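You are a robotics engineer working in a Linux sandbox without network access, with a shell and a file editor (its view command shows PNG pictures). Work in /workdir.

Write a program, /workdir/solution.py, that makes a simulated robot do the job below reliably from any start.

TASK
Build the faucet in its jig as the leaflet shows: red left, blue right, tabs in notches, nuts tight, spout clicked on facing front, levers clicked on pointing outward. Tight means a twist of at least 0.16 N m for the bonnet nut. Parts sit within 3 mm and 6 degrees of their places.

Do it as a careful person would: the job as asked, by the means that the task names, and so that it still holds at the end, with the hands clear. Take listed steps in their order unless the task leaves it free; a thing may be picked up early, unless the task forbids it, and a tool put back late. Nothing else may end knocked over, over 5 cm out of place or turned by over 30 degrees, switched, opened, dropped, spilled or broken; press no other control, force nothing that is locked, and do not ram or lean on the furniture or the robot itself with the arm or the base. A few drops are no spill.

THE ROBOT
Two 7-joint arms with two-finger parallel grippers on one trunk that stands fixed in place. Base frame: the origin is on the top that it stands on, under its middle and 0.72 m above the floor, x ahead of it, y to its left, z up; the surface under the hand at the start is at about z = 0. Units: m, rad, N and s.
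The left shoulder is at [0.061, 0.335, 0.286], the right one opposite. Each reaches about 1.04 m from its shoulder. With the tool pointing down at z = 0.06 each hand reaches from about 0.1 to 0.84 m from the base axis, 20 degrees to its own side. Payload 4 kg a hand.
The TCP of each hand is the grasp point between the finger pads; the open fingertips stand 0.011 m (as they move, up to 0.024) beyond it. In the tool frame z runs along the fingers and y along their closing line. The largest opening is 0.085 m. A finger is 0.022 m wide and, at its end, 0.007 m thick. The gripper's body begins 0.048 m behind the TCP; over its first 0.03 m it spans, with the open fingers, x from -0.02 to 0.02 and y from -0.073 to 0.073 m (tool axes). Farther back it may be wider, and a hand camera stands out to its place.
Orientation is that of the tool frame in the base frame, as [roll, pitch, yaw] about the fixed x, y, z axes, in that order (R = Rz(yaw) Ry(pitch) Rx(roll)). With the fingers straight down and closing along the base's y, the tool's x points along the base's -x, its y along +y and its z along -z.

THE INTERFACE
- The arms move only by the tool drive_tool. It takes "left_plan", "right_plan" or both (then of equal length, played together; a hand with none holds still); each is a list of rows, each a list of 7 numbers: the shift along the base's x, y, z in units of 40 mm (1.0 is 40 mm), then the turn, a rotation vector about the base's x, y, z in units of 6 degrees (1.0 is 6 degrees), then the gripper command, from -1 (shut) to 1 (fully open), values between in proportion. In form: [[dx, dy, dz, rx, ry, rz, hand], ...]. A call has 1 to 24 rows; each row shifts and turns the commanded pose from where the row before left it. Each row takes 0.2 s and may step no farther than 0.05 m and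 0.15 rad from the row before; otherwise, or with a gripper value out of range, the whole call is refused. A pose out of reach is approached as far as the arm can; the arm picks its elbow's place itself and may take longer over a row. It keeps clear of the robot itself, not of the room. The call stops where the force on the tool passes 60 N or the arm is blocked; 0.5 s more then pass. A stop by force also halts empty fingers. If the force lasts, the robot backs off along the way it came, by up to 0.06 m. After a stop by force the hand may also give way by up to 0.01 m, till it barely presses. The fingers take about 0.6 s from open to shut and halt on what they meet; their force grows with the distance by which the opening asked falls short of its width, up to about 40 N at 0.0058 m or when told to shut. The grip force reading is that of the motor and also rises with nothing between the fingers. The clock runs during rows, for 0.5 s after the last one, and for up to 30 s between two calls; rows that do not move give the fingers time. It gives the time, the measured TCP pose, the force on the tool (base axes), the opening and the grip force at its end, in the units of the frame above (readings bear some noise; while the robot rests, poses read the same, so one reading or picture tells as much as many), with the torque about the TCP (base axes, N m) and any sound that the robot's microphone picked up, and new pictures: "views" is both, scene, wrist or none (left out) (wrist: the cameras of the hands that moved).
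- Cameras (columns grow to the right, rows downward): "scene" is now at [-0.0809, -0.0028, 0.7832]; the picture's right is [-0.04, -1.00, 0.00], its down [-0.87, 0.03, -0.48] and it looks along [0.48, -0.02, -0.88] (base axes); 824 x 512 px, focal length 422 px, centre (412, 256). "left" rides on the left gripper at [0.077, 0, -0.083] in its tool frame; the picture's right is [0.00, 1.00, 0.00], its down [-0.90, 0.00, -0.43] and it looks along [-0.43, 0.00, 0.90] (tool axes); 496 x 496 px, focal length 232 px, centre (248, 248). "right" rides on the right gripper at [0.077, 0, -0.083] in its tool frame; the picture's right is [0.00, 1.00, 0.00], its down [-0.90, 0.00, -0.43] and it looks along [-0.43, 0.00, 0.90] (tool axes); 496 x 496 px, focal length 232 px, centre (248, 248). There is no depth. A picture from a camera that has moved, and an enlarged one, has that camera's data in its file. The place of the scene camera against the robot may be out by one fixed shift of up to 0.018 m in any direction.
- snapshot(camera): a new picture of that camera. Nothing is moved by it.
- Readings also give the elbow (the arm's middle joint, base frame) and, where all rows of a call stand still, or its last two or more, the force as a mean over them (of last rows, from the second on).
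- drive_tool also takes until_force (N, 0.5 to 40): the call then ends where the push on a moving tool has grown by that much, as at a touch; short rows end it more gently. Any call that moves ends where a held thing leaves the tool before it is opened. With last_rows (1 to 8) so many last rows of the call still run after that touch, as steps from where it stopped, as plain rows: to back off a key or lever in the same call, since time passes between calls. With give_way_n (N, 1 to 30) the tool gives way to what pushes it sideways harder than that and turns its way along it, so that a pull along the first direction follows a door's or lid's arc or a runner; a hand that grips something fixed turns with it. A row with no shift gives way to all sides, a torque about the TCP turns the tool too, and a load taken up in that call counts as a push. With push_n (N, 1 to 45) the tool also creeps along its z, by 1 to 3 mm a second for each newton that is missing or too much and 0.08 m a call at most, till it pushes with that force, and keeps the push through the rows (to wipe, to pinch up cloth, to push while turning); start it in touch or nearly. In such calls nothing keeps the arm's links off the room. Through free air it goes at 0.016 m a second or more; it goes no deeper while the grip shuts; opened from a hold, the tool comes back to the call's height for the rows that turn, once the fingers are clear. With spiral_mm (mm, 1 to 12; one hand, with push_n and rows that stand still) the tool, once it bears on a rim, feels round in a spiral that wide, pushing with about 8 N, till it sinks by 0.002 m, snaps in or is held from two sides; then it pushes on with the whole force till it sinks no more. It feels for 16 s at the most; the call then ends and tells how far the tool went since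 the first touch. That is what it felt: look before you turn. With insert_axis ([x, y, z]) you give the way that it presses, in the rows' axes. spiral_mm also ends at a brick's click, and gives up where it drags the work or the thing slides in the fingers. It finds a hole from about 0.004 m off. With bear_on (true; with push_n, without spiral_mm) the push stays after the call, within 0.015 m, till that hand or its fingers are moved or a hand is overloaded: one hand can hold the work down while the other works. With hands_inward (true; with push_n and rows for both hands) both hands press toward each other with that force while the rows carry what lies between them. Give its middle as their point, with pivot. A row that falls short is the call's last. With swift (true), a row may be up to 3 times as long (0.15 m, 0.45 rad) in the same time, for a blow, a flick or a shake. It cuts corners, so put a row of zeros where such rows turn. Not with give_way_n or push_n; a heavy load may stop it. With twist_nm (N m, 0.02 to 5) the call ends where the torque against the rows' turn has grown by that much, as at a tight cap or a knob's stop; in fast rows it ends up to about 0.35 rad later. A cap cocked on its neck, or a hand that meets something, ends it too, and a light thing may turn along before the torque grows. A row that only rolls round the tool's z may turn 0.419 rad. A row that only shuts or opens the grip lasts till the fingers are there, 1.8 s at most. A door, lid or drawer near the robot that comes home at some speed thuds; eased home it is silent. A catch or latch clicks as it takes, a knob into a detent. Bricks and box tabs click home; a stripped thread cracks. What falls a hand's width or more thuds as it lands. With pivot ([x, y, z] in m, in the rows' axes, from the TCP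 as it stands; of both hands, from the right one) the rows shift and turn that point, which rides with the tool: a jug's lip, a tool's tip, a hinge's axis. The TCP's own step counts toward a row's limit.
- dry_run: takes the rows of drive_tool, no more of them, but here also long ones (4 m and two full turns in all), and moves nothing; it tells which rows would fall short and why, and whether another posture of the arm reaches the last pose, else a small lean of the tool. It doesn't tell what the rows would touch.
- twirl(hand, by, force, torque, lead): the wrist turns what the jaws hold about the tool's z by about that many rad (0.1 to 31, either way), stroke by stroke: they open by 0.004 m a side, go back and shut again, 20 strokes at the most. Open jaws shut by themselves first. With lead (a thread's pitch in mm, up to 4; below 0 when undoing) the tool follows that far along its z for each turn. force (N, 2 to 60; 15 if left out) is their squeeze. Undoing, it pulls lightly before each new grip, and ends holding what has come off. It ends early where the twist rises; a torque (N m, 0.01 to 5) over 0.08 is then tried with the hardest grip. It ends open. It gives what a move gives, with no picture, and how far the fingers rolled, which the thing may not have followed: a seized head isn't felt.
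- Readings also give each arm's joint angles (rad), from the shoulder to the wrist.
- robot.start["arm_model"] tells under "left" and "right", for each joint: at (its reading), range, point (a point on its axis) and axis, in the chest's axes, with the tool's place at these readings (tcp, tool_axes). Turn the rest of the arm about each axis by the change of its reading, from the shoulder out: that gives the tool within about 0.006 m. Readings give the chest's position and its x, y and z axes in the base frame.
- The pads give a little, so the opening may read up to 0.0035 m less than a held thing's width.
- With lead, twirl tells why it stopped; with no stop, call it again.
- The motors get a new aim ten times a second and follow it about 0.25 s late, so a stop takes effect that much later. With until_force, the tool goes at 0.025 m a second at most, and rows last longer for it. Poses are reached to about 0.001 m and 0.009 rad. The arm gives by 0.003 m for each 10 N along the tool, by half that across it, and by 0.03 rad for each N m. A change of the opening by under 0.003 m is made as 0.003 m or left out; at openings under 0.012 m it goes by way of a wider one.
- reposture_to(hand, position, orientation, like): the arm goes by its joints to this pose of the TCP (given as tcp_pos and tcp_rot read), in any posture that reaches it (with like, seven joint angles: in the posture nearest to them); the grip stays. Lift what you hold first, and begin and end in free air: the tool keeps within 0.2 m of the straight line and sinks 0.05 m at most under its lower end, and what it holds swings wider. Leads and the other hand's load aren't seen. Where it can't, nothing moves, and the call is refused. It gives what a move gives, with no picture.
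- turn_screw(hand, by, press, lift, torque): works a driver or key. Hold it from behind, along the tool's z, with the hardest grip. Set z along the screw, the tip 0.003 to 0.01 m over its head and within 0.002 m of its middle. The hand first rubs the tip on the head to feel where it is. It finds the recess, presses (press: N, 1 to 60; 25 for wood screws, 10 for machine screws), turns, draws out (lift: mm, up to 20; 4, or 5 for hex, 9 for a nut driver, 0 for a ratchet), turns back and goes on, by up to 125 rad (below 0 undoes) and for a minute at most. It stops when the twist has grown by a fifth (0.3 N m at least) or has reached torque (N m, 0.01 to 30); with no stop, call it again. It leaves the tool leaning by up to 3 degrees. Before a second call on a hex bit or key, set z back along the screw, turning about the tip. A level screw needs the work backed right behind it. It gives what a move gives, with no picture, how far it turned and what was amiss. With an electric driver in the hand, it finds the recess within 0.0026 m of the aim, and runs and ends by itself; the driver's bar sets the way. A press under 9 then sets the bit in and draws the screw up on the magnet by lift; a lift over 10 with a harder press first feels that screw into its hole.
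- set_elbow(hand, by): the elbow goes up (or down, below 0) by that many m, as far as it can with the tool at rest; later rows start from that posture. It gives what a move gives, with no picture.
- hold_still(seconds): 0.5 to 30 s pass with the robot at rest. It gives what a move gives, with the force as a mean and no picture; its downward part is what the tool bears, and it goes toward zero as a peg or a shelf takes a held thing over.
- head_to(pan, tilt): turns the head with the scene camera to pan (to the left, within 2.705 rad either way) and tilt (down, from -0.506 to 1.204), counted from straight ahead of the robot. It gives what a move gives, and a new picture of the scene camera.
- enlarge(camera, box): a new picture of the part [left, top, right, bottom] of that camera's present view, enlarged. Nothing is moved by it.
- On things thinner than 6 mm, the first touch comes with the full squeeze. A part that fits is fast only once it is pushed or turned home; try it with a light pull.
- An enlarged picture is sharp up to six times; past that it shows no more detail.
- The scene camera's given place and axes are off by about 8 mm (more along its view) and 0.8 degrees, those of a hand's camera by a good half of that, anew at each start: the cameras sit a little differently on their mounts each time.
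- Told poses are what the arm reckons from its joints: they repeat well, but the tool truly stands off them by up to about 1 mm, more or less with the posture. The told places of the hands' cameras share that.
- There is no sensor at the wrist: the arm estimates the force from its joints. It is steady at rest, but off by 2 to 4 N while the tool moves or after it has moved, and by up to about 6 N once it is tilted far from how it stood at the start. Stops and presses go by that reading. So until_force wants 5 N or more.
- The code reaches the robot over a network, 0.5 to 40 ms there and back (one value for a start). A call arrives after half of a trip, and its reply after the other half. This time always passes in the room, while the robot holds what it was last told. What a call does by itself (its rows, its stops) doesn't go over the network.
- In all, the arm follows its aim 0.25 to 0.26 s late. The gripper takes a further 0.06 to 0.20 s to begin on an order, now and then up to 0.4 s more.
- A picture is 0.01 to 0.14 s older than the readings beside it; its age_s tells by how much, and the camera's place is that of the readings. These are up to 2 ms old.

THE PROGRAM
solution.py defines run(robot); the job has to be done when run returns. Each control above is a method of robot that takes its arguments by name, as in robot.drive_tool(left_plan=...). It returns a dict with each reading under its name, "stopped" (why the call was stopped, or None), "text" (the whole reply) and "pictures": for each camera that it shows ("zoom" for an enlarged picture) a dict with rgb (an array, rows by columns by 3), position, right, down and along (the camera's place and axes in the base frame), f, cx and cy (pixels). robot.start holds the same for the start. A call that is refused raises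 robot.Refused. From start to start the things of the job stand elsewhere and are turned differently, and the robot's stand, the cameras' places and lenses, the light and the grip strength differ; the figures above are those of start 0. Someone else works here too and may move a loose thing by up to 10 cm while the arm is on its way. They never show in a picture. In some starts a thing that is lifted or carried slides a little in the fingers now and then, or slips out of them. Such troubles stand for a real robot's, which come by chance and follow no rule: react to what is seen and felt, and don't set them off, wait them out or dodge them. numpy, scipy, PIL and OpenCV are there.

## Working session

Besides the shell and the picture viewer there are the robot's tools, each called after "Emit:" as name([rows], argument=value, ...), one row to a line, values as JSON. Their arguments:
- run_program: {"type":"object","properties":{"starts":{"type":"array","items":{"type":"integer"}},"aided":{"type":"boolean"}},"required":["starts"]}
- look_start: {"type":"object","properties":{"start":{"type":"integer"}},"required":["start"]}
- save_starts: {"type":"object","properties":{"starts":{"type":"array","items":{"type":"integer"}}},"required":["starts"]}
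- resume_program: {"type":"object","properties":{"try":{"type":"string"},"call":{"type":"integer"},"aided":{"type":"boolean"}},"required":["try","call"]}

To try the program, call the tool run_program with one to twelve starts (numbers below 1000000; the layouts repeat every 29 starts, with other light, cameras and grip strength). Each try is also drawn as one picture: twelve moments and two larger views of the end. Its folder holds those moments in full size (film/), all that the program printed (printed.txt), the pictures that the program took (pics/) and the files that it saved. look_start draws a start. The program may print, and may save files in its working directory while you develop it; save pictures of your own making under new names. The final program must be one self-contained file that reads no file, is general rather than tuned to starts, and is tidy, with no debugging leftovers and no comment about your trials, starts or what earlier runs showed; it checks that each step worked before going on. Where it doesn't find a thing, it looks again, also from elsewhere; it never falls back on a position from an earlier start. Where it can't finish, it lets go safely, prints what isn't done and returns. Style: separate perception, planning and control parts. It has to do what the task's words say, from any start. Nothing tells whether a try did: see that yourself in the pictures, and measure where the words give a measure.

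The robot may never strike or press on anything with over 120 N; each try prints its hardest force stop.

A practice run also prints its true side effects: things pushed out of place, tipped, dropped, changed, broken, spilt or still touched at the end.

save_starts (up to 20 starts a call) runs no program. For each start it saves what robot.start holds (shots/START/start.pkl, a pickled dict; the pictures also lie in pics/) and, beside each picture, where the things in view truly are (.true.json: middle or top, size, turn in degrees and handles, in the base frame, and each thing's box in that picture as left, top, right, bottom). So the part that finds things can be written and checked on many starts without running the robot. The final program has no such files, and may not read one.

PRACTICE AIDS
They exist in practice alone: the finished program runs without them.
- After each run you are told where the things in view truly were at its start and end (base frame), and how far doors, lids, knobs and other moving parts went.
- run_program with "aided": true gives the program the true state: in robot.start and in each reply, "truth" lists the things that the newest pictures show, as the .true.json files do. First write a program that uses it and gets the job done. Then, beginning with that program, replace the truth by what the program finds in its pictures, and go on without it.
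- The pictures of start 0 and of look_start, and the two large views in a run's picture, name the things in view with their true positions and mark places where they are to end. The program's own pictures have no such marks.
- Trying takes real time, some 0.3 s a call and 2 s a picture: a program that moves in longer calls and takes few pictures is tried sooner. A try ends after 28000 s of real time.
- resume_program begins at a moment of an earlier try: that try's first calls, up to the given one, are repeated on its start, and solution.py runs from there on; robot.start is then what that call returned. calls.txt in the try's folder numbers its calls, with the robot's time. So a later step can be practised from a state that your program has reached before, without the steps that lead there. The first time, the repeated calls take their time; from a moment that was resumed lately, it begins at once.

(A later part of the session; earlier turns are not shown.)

```bash
cd /workdir && ls && wc -l src/*.py && ls runs | tail -30
```

```text
__pycache__
build.sh
d1.npy
dev.py
faucet.py
lens.pkl
lg.sh
lib.py
loc.pkl
m2.py
m3.py
m4.py
meas.py
mont.py
pics
runs
shots
show.py
side.pkl
solution.py
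src
start0
t
t_cal.py
t_col.py
t_dbg.py
t_fall.py
t_loc.py
t_mat.py
t_plan.py
t_shape.py
t_side.py
t_sp.py
t_sur.py
tab.py
tail.py
v
   302 src/a_geometry.py
   273 src/b_shapes.py
   555 src/c_perception.py
   541 src/d_planning.py
   660 src/e_control.py
  2331 total
023_start24
023_start32
023_start36
023_start39
023_start48
024_start0
024_start3
025_start0
026_start13
026_start15
026_start18
026_start26
026_start29
026_start32
026_start36
026_start8
027_start15
027_start29
028_start18
029_start18
030_start15
030_start18
030_start29
030_start40
030_start49
030_start53
030_start57
030_start65
030_start68
030_start77
```

```bash
cd /workdir && cat src/a_geometry.py src/b_shapes.py
```

```text
"""Assemble a two-handle faucet in its jig.

Lengths are in mm, angles in degrees, poses are 4 x 4 matrices in the base frame.
The parts of this file: geometry, the kit's shapes, perception, planning, control.
"""
import functools
import heapq
import itertools
from dataclasses import dataclass

import cv2
import numpy as np
from scipy.sparse.csgraph import dijkstra
from scipy.spatial.transform import Rotation

cv2.setNumThreads(1)

# ======================================================================================
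# Geometry
# ======================================================================================

UP = np.array([0.0, 0.0, 1.0])


def shift(x=0.0, y=0.0, z=0.0):
    pose = np.eye(4)
    pose[:3, 3] = x, y, z
    return pose


def turn(x=0.0, y=0.0, z=0.0):
    """The pose that only rotates, by this rotation vector."""
    pose = np.eye(4)
    pose[:3, :3] = cv2.Rodrigues(np.radians([x, y, z], dtype=float))[0]
    return pose


def inverse(pose):
    return cv2.invert(pose)[1]


def apply(pose, points):
    return np.asarray(points) @ pose[:3, :3].T + pose[:3, 3]


def placed(pose, position):
    """The same attitude at another position."""
    pose = pose.copy()
    pose[:3, 3] = position
    return pose


def rotation_vector(pose):
    return Rotation.from_matrix(pose[:3, :3]).as_rotvec(degrees=True)


def unit(vectors):
    return vectors / np.maximum(np.linalg.norm(vectors, axis=-1, keepdims=True), 1e-9)


def dot(a, b):
    return np.einsum('...i,...i->...', a, b)


def angle_between(a, b):
    return np.degrees(np.arccos(np.clip(dot(unit(a), unit(b)), -1, 1)))


def heading(vector):
    return np.degrees(np.arctan2(vector[..., 1], vector[..., 0]))


def wrap(angle, period=360.0):
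    return (angle + period / 2) % period - period / 2


def ramp(value, zero, one):
    return np.clip((value - zero) / (one - zero), 0, 1)


# Materials, as the cameras tell them apart.
PLAIN, RED, BLUE, BRASS, WHITE, DARK, STEEL, MAT, WOOD = range(9)


class Solid:
    """A profile swept round the z axis: round or with flat sides, and stretched along x.

    The profile lists (radius, z) counterclockwise. A third entry changes the material from
    that corner on. With `half`, only the side y > 0 is there.
    """

    def __init__(self, profile, material=PLAIN, sides=0, stretch=0.0, half=False, step=1.5):
        self.sides, self.stretch, self.half = sides, stretch, half
        corners, materials = [], []
        for corner in profile:
            material = corner[2] if len(corner) > 2 else material
            corners.append(corner[:2])
            materials.append(material)
        self.corners = np.array(corners, float)
        self._tabulate_distance()
        self._mesh(materials, step)

    def _tabulate_distance(self):
        low, high = self.corners.min(0), self.corners.max(0)
        self.cell = max(0.2, (high - low).max() / 300)
        self.origin = np.array([-2.0, low[1] - 6])
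        width, height = ((high + 6 - self.origin) / self.cell).astype(int)
        outline = self.corners - [5, 0] * (self.corners[:, :1] == 0)
        inside = np.zeros((height, width), np.uint8)
        cv2.fillPoly(inside, [np.round((outline - self.origin) / self.cell * 16).astype(np.int32)],
                     1, shift=4)
        depth, gap = (cv2.distanceTransform(m, cv2.DIST_L2, 5) for m in (inside, 1 - inside))
        self.table = (gap - np.maximum(depth - 1, 0)) * self.cell

    def _ring(self, step):
        """Vertices round the axis, as core + radius * mitre."""
        radius = self.corners[:, 0].max()
        count = self.sides or 4 * max(5, round(np.pi * radius / step / 2))
        angles = (np.arange(count + 1) + 0.5) * 2 * np.pi / count
        if self.half:
            angles = np.linspace(0, np.pi, count // 2 + 1)
        mitre = np.c_[np.cos(angles), np.sin(angles)] / (np.cos(np.pi / count) if self.sides else 1)
        core = np.sign(mitre) * [self.stretch, 0]
        lengths = np.linalg.norm(np.diff(core + radius * mitre, axis=0), axis=1)
        return subdivide(np.c_[core, mitre], np.round(lengths / step))[0]

    def _mesh(self, materials, step):
        corners = self.corners if self.corners[0, 0] == 0 else np.r_[self.corners, self.corners[:1]]
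        lengths = np.linalg.norm(np.diff(corners, axis=0), axis=1)
        stations, segment = subdivide(corners, np.round(lengths / step))
        ring = self._ring(step)
        grid = np.zeros((len(stations), len(ring), 3))
        grid[..., :2] = ring[:, :2] + np.maximum(stations[:, 0, None, None], 0.01) * ring[:, 2:]
        grid[..., 2] = stations[:, 1, None]
        self.grid = grid
        self.centres = (grid[1:, 1:] + grid[1:, :-1] + grid[:-1, 1:] + grid[:-1, :-1]) / 4
        self.areas = np.cross(grid[1:, 1:] - grid[:-1, :-1], grid[1:, :-1] - grid[:-1, 1:]) / 2
        self.materials = np.repeat(np.array(materials)[segment, None], len(ring) - 1, axis=1)

    def edges(self):
        """Mesh edges: middle, vector, and the normal and material of the face on each side."""
        faces = np.dstack([unit(self.areas), self.materials])
        first = int(self.corners[0, 0] == 0)
        groups = [(self.grid[:-1, :-1], self.grid[:-1, 1:], np.roll(faces, 1, 0), np.s_[first:]),
                  (self.grid[:-1, :-1], self.grid[1:, :-1], np.roll(faces, 1, 1), np.s_[:, int(self.half):])]
        rows = np.concatenate([np.dstack([(a + b) / 2, b - a, faces, other])[keep].reshape(-1, 14)
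                               for a, b, other, keep in groups])
        return rows[np.abs(rows[:, 6:10] - rows[:, 10:14]).max(1) > 1e-3]

    def distance(self, points):
        """Signed distance of points from the surface."""
        x, y = np.abs(points[:, 0]) - self.stretch, np.abs(points[:, 1])
        if self.sides == 4:
            radius = np.maximum(x, y)
        elif self.sides == 6:
            radius = np.maximum(x, 0.5 * x + 0.866 * y)
        else:
            radius = np.hypot(np.maximum(x, 0), y)
        u, v = (radius - self.origin[0]) / self.cell, (points[:, 2] - self.origin[1]) / self.cell
        height, width = self.table.shape
        uc, vc = np.minimum(u, width - 1), np.clip(v, 0, height - 1)
        distance = self.table[(vc + 0.5).astype(int), (uc + 0.5).astype(int)]
        distance = distance + np.hypot(u - uc, v - vc) * self.cell
        return np.maximum(distance, -points[:, 1]) if self.half else distance


def subdivide(rows, pieces):
    """Split each step between rows into so many pieces; also tell each piece's step."""
    pieces = np.maximum(pieces, 1).astype(int)
    step = np.repeat(np.arange(len(pieces)), pieces)
    share = np.concatenate([np.arange(n) / n for n in pieces])[:, None]
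    return np.r_[rows[step] * (1 - share) + rows[step + 1] * share, rows[-1:]], step


def lathe(profile, material=PLAIN, at=np.eye(4), **options):
    return Solid(profile, material, **options), at


def post(radius, low, high, material=PLAIN, at=np.eye(4), **options):
    return lathe([(0, low), (radius, low), (radius, high), (0, high)], material, at, **options)


def box(x, y, z, material=PLAIN, at=np.eye(4), **options):
    """A box between the given pairs of bounds."""
    half_x, half_y = (x[1] - x[0]) / 2, (y[1] - y[0]) / 2
    frame = at @ shift(np.mean(x), np.mean(y)) @ turn(z=90 * (half_y > half_x))
    return post(min(half_x, half_y), *z, material, frame, sides=4, stretch=abs(half_x - half_y), **options)


class Shape:
    """Solids joined into one rigid thing."""

    def __init__(self, *pieces):
        self.pieces = pieces
        self.inverses = [inverse(frame) for _, frame in pieces]
        self.clouds = [apply(frame, solid.grid.reshape(-1, 3)) for solid, frame in pieces]
        self.bounds = np.array([[cloud.min(0), cloud.max(0)] for cloud in self.clouds])
        self.low, self.high = self.bounds[:, 0].min(0), self.bounds[:, 1].max(0)
        self.middle = (self.low + self.high) / 2
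        self.radius = max(np.linalg.norm(cloud - self.middle, axis=1).max() for cloud in self.clouds)

    def distance(self, points, limit=15.0):
        """Signed distance of points from the surface, up to a limit."""
        result = np.full(len(points), limit)
        x, y, z = np.ascontiguousarray(points.T)
        for (solid, _), back, (low, high) in zip(self.pieces, self.inverses, self.bounds):
            low, high = low - limit, high + limit
            near = np.flatnonzero((x > low[0]) & (x < high[0]) & (y > low[1]) & (y < high[1])
                                  & (z > low[2]) & (z < high[2]))
            if len(near):
                result[near] = np.minimum(result[near], solid.distance(apply(back, points[near])))
        return result

    def hides(self, points, eye):
        """Which points have some of this shape between them and the eye."""
        rays = unit(eye - points)
        along = dot(self.middle - points, rays)
        half = np.sqrt(np.maximum(self.radius ** 2 - dot(self.middle - points, self.middle - points)
                                  + along ** 2, 0))
        start = np.maximum(along - half, 0) + 0.8
        end = np.minimum(along + half, np.linalg.norm(eye - points, axis=1) - 30)
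        hidden = np.zeros(len(points), bool)
        todo = np.flatnonzero(start < end)
        if len(todo):
            count = int(min((end - start)[todo].max() / 2, 40)) + 2
            reach = start[todo, None] + (end - start)[todo, None] * np.linspace(0, 1, count) ** 1.3
            samples = points[todo, None] + reach[..., None] * rays[todo, None]
            hidden[todo] = self.distance(samples.reshape(-1, 3), 0.0).reshape(-1, count).min(1) < -0.3
        return hidden

    def _exposed(self, rows_of, vectors):
        """Rows of all solids (a point, then vectors), less those inside another solid."""
        kept = []
        for index, (solid, frame) in enumerate(self.pieces):
            rows = rows_of(solid)
            rows[:, :3] = apply(frame, rows[:, :3])
            for k in vectors:
                rows[:, k:k + 3] = rows[:, k:k + 3] @ frame[:3, :3].T
            for other, back in enumerate(self.inverses):
                if other != index:
                    depth = self.pieces[other][0].distance(apply(back, rows[:, :3]))
                    rows = rows[depth > (0.01 if other > index else -0.1)]
            kept.append(rows)
        return np.concatenate(kept)

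    def edges(self):
        return self._exposed(Solid.edges, (3, 6, 10))

    def creases(self):
        edges = self.edges
        return (dot(edges[:, 6:9], edges[:, 10:13]) < 0.8) | (edges[:, 9] != edges[:, 13])

    def faces(self):
        """Mesh faces: middle, area vector and material."""
        return self._exposed(lambda s: np.dstack([s.centres, s.areas, s.materials]).reshape(-1, 7), (3,))

    def points(self):
        """Points spread over the surface, some 3 mm apart at least."""
        cloud = np.concatenate(self.clouds)
        return cloud[np.unique(np.round(cloud / 3), axis=0, return_index=True)[1]]


@dataclass(eq=False)
class Thing:
    shape: Shape
    pose: np.ndarray

    @property
    def middle(self):
        return apply(self.pose, self.shape.middle)

    @property
    def points(self):
        return apply(self.pose, self.shape.points)

    def distance(self, points, limit=15.0):
        return self.shape.distance(apply(inverse(self.pose), points), limit)

    def hides(self, points, eye):
        back = inverse(self.pose)
        return self.shape.hides(apply(back, points), apply(back, eye))


def joined(*things):
    """Things as one rigid thing, in the frame of the first."""
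    pose = things[0].pose
    return Thing(Shape(*[(solid, inverse(pose) @ thing.pose @ frame)
                         for thing in things for solid, frame in thing.shape.pieces]), pose)


def lean(pose):
    """How far a frame's z axis is from straight up."""
    return angle_between(pose[:3, 2], UP)


def levelled(pose):
    """The pose turned about its origin till its z axis is straight up."""
    return placed(turn(*unit(np.cross(pose[:3, 2], UP)) * lean(pose)) @ pose, pose[:3, 3])


# ======================================================================================
# The kit and the robot's hand. A part's frame has z up its axis and its origin at its foot.
# ======================================================================================

MAT_TOP = 12.0
BOARD_HALF = np.array([320.0, 135.0])
JIG = shift(0, -70)                      # the body's frame in the board's; the front is toward -y
HOLDERS = dict(rod=[shift(-220, 45, MAT_TOP)], spout=[shift(-40, 50, MAT_TOP)],
               ring=[shift(-210, y, 20) for y in (-90, -25)],
               lever=[shift(x, -85, MAT_TOP) @ turn(z=90) for x in (225, 285)])
SEAT_X, GUIDE_Y, DECK_TOP = 51.0, 23.0, 64.0
LEVER_ARM = shift(0, 0, 15.6) @ turn(y=85.5)


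def cartridge_shape(colour):
    """The tabs point along x."""
    return Shape(
        lathe([(0, 0), (7.4, 0), (9, 1.6), (9, 13.3, DARK), (9, 14.4, colour), (9, 26.1), (4.35, 26.1, BRASS),
               (4.35, 58), (3.4, 60), (0, 60)], colour, step=1.0),
        box((-11.8, 11.8), (-1.8, 1.8), (21.1, 26.09), colour, step=0.7))


def ring_shape():
    return Shape(lathe([(5.2, 0), (11.65, 0), (11.65, 3.9), (5.2, 3.9)], WHITE, step=1.0))


def nut_shape():
    """Two of the flats face along x."""
    return Shape(lathe([(0, 13), (11, 13), (11, 0), (14.3, 0), (15.5, 1.2), (15.5, 15), (14.2, 16), (0, 16)],
                       BRASS, sides=6),
                 post(5.55, 14, 16.05, DARK, step=1.0))


def bell_shape():
    return Shape(lathe([(0, 40), (18, 36), (21.5, 0), (23.6, 0), (23.6, 3.3), (21.8, 6.3), (21.1, 29),
                        (19.5, 36.7), (15, 43), (10.7, 46), (6.2, 46, DARK), (0, 46)], STEEL))


def collar_shape():
    return Shape(lathe([(0, 0), (9.1, 0, STEEL), (17.1, 0), (17, 9), (14.3, 13.8), (13.5, 22),
                        (9.1, 22, PLAIN), (9.1, 0.3, DARK), (0, 0.3)], DARK, step=1.2))


def rod_shape():
    return Shape(lathe([(0, 0), (2.2, 0), (2.2, 58.2), (6.8, 63), (6.8, 74), (4.5, 78), (0, 78)],
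                       STEEL, step=1.2))


def spout_shape():
    """The arch leads toward x."""
    bend, rise, tube = 45, 82, 10.4
    circle = [(bend + tube * np.cos(a), tube * np.sin(a)) for a in np.arange(28) * np.pi / 14]
    riser = [(tube, rise), (tube - 1.5, rise + 6), (0, rise + 6)]
    return Shape(
        lathe(circle, STEEL, shift(bend, 0, rise) @ turn(x=90), half=True, step=3),
        lathe([(0, 20), (8.6, 20), (8.6, 0), (12, 0), (12, 22), (tube, 23), *riser], STEEL, step=2),
        lathe([(0, 60), (11.7, 60), (11.7, 73), (tube, 74), *riser], STEEL, shift(2 * bend), step=2))


def lever_shape(colour):
    """The arm points along x."""
    return Shape(
        lathe([(0, 12), (4.5, 12), (4.5, 0), (10, 0), (11.4, 1.5), (11.4, 19.4), (9.5, 22.2),
               (7.85, 22.3, colour), (7.8, 22.7), (0, 22.7)], STEEL, step=1.2),
        lathe([(0, 8), (3.8, 8), (3.8, 12), (5.7, 57.1), (4, 59.8), (0, 59.8)], STEEL, LEVER_ARM, step=1.2))


def body_shape():
    """Its frame lies on the table under the spigot."""
    seat = [(9.9, 63), (12.4, 63), (12.4, 90), (9.9, 90)]
    return Shape(
        lathe([(0, 53), (28, 53), (28, 61), (27, 63.2), (25, DECK_TOP), (0, DECK_TOP)], STEEL,
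              stretch=SEAT_X, step=2.5),
        lathe(seat, BRASS, shift(-SEAT_X)), lathe(seat, BRASS, shift(SEAT_X)),
        lathe([(4.7, 63), (8.4, 63), (8.4, 102), (7, 104), (4.7, 104)], BRASS, step=1.2),
        lathe([(2.6, 63), (5, 63), (5, 88), (3.7, 88, DARK), (2.6, 85)], STEEL, shift(0, GUIDE_Y), step=1.2))


def board_shape():
    """Its frame lies on the table under its middle."""
    half = BOARD_HALF[1]
    return Shape(lathe([(0, 0), (half, 0), (half, MAT_TOP), (half - 8, MAT_TOP, MAT), (0, MAT_TOP)], WOOD,
                       sides=4, stretch=BOARD_HALF[0] - half, step=6))


def fixtures_shape():
    """The jig, holders and rests on the board."""
    pieces = [box((-91, 91), (-35, 35), (11, 52), WOOD, JIG, step=4),
              lathe([(3, -1), (8, -1), (8, 22), (3, 22)], WOOD, HOLDERS['rod'][0], step=2),
              post(11.5, -1, 59.5, WOOD, HOLDERS['spout'][0] @ shift(90), step=2)]
    for at in HOLDERS['ring']:
        pieces += [lathe([(0, -9), (7.5, -9), (7.5, 0), (4, 0), (4, 6.5), (0, 6.5)], WOOD, at),
                   lathe([(9.7, -9), (13.5, -9), (13.5, 1), (9.7, 1)], WOOD, at @ shift(60), step=2)]
    for at in HOLDERS['lever']:
        pieces += [post(3.7, -1, 10, WOOD, at), box((46, 58), (-8, 8), (-1, 12), WOOD, at, step=2)]
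    return Shape(*pieces)


def leaflet_shape():
    """The room behind the board in which the leaflet leans."""
    return Shape(box((-340, 340), (0, 40), (-10, 340), at=shift(0, 146) @ turn(x=-35.7), step=40))


def trunk_shape():
    """Drawn tight, since the robot keeps clear of itself on its own."""
    return Shape(post(46, 0, 55, step=10), box((-50, 98), (-22, 22), (74, 113), step=15),
                 box((-120, 42), (-20.5, 20.5), (50, 800), step=40),
                 *[post(50, 0, 330, at=shift(60, y), step=30) for y in (-330, 330)])


def fingertip(opening):
    """How far the fingertips stand beyond the TCP."""
    return 24 - 57 * (1 - np.sqrt(1 - (opening / 114 - 0.103) ** 2))


def link(start, end, half_width):
    """A bar of the gripper between two points (y, z) of the tool frame."""
    y, z = np.subtract(end, start)
    frame = shift(0, *start) @ turn(x=np.degrees(np.arctan2(-y, z)))
    return box((-half_width, half_width), (-6, 6), (-3, np.hypot(y, z) + 3), at=frame, step=6)


@functools.cache
def palm_pieces():
    return (box((-20, 20), (-25, 25), (-100, -48), step=7), box((-20, 20), (-72, 72), (-92, -68), step=9),
            post(38, -140, -98, step=12), post(48, -370, -140, step=20),
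            box((-52, -30), (-15, 15), (-120, -83), step=8), box((65, 99), (-15, 15), (-115, -83), step=8),
            box((35, 80), (-50, 50), (-175, -133), step=12))


@functools.cache
def gripper_shape(opening):
    """The hand with its camera and wrist, in the tool frame."""
    y, tip = opening / 2, fingertip(opening)
    finger = [box((-11, 11), (y, y + 7), (tip - 37.5, tip), step=3),
              box((-8, 8), (y + 7, y + 14), (tip - 40, tip - 6.5), step=4),
              link((y + 10, tip - 42), (y + 27, tip - 46), 15),
              link((y + 27, tip - 46), (64, -76), 15),
              link((y + 8, tip - 45), (13, -80), 20)]
    return Shape(*finger, *[(solid, turn(z=180) @ frame) for solid, frame in finger], *palm_pieces())


def around(count, span=360):
    return np.arange(count) * span / count


def attitudes(*families):
    """Rotations from (tilt, headings of the tilt, spins about the part's own axis)."""
    return [turn(z=lean) @ turn(y=tilt) @ turn(z=spin)
            for tilt, leans, spins in families for lean in leans for spin in spins]


@dataclass
class Waist:
    """A length of an axis of a part by which the fingers can take it."""
    low: float
    high: float
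    width: float
    tip: float                   # where on the axis the fingertips should end
    spins: dict = None           # the turns of the hand about the axis that suit, with their costs; else any
    crosswise: np.ndarray = None  # its frame, where that is not the part's own


@dataclass(eq=False)
class Kind:
    """What is known of a kind of part before it is seen."""
    name: str
    shape: Shape
    colour: int                  # the material that gives it away
    waists: list                 # it is mounted by the first
    rests: list                  # the attitudes that it commonly rests in
    tumbles: list                # further attitudes that it may have after a fall
    pitch: float = 20            # how far the hand may lean from its axis in mounting it
    steadiness: float = 24       # how far askew it may be let go and still settle upright; 0: it can't stand

    @property
    def holders(self):
        return HOLDERS.get(self.name.split()[-1], [])


def make_kinds():
    upright, inverted = (0, [0], [0]), (180, [0], [0])
    flats = Waist(1, 15, 31, 4, dict.fromkeys(around(6) + 30, 0))
    corners = Waist(1, 15, 35.2, 4, dict.fromkeys(around(6), 3))
    sideways = {sign * spin: 3 for sign in (1, -1) for spin in range(60, 121, 15)}
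    riser = Waist(40, 82, 20.8, 68, {0: 0, 180: 1.5, **sideways})
    hub = Waist(2, 20, 22.8, 5, {180: 0, 0: 1, 160: 1.5, -160: 1.5, 20: 2, -20: 2})
    arm = [Waist(low, low + 22, width, low, crosswise=LEVER_ARM)
           for low, width in ((14, 9.4), (26, 10.6), (37, 11.4))]
    kinds = [
        Kind('ring', ring_shape(), WHITE, [Waist(0, 4, 23.2, -2.5)],
             attitudes(upright), attitudes((25, around(8), [0]), (50, around(12), [0])), pitch=10),
        Kind('nut', nut_shape(), BRASS, [flats, corners],
             attitudes((0, [0], around(5, 60))),
             attitudes((22, around(8), around(3, 60)), (90, around(18), [0]), (180, [0], around(5, 60))),
             pitch=0),
        Kind('bell', bell_shape(), STEEL, [Waist(7, 29, 44.2, 13)],
             attitudes(upright, (12, around(6), [0]), (22, around(12), [0])),
             attitudes((40, around(12), [0]), (94, around(24), [0]), inverted)),
        Kind('collar', collar_shape(), STEEL, [Waist(0, 9, 34, 2.5)],
             attitudes(upright, (17, around(6), [0]), (32, around(12), [0])),
             attitudes((90, around(24), [0]), (105, around(24), [0]), inverted)),
        Kind('rod', rod_shape(), STEEL, [Waist(63, 74, 13.6, 60)],
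             attitudes(upright), attitudes((86, around(48), [0])), pitch=60, steadiness=0),
        Kind('spout', spout_shape(), STEEL, [riser],
             attitudes((0, [0], around(48))), attitudes((90, around(48), [90, -90]), (39, around(48), [0])),
             pitch=60, steadiness=0)]
    for name, colour in (('red', RED), ('blue', BLUE)):
        kinds += [
            Kind(name + ' cartridge', cartridge_shape(colour), colour, [Waist(28, 58, 8.8, 28.5)],
                 attitudes((0, [0], around(12, 180)), (90, around(30), [55, 90, 125])),
                 attitudes((15, around(8), around(4, 180)), (75, around(24), [90]), (105, around(24), [90])),
                 pitch=10, steadiness=4),
            Kind(name + ' lever', lever_shape(colour), colour, [hub, *arm],
                 attitudes(*[(tilt, around(36), [0]) for tilt in (0, 15, 28)]),
                 attitudes((90, around(36), [85, -85]), (180, around(36), [0])))]
    return {kind.name: kind for kind in kinds}


class Part(Thing):
    def __init__(self, kind, pose):
        super().__init__(kind.shape, pose)
        self.kind = kind
        self.fast = False            # it has clicked on, or has been screwed tight
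        self.staged = False          # it has been put down for a better grip
        self.misses = 0              # how often in a row the fingers have failed to take it


class World:
    """Where the things stand, as last seen."""

    def __init__(self):
        self.board, self.fixtures, self.leaflet, self.body, self.trunk = (
            Thing(shape(), np.eye(4))
            for shape in (board_shape, fixtures_shape, leaflet_shape, body_shape, trunk_shape))
        self.loose, self.mounted = [], []
        self.phantoms = []           # parts that seemed to show from afar, but not from close by
        self.put_board(np.eye(4))

    def put_board(self, pose, with_body=True):
        self.board.pose = self.fixtures.pose = self.leaflet.pose = pose
        if with_body:
            self.body.pose = pose @ JIG

    def put_body(self, pose):
        change = pose @ inverse(self.body.pose)
        for thing in [self.body, *self.mounted]:
            thing.pose = change @ thing.pose

    def things(self, but=None):
        """All that stands on the table or the board."""
        things = [self.fixtures, self.body, self.leaflet, self.trunk, *self.mounted, *self.loose]
        return [thing for thing in things if thing is not but]

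    def is_on_post(self, pose):
        """Whether a part in this pose would be on a seat, the spigot or the rod's guide."""
        foot = apply(inverse(self.body.pose), pose[:3, 3])
        posts = np.array([(-SEAT_X, 0), (SEAT_X, 0), (0, 0), (0, GUIDE_Y)])
        sideways = np.linalg.norm(posts - foot[:2], axis=1).min()
        return lean(pose) < 15 and foot[2] > DECK_TOP - 5 and sideways < 6

    def floor(self, points, margin=1.0):
        """The height of the table or the board under these points."""
        local = apply(inverse(self.board.pose), points)
        return MAT_TOP * (np.abs(local[..., :2]) < BOARD_HALF + margin).all(-1)

    def resting(self, shape, attitude, place):
        """The pose of a shape in that attitude with its middle over a place, and standing on the floor."""
        pose = placed(attitude, np.r_[place[:2], 0] - attitude[:3, :3] @ shape.middle)
        points = apply(pose, shape.points)
        return shift(z=np.max(self.floor(points) - points[:, 2])) @ pose
```

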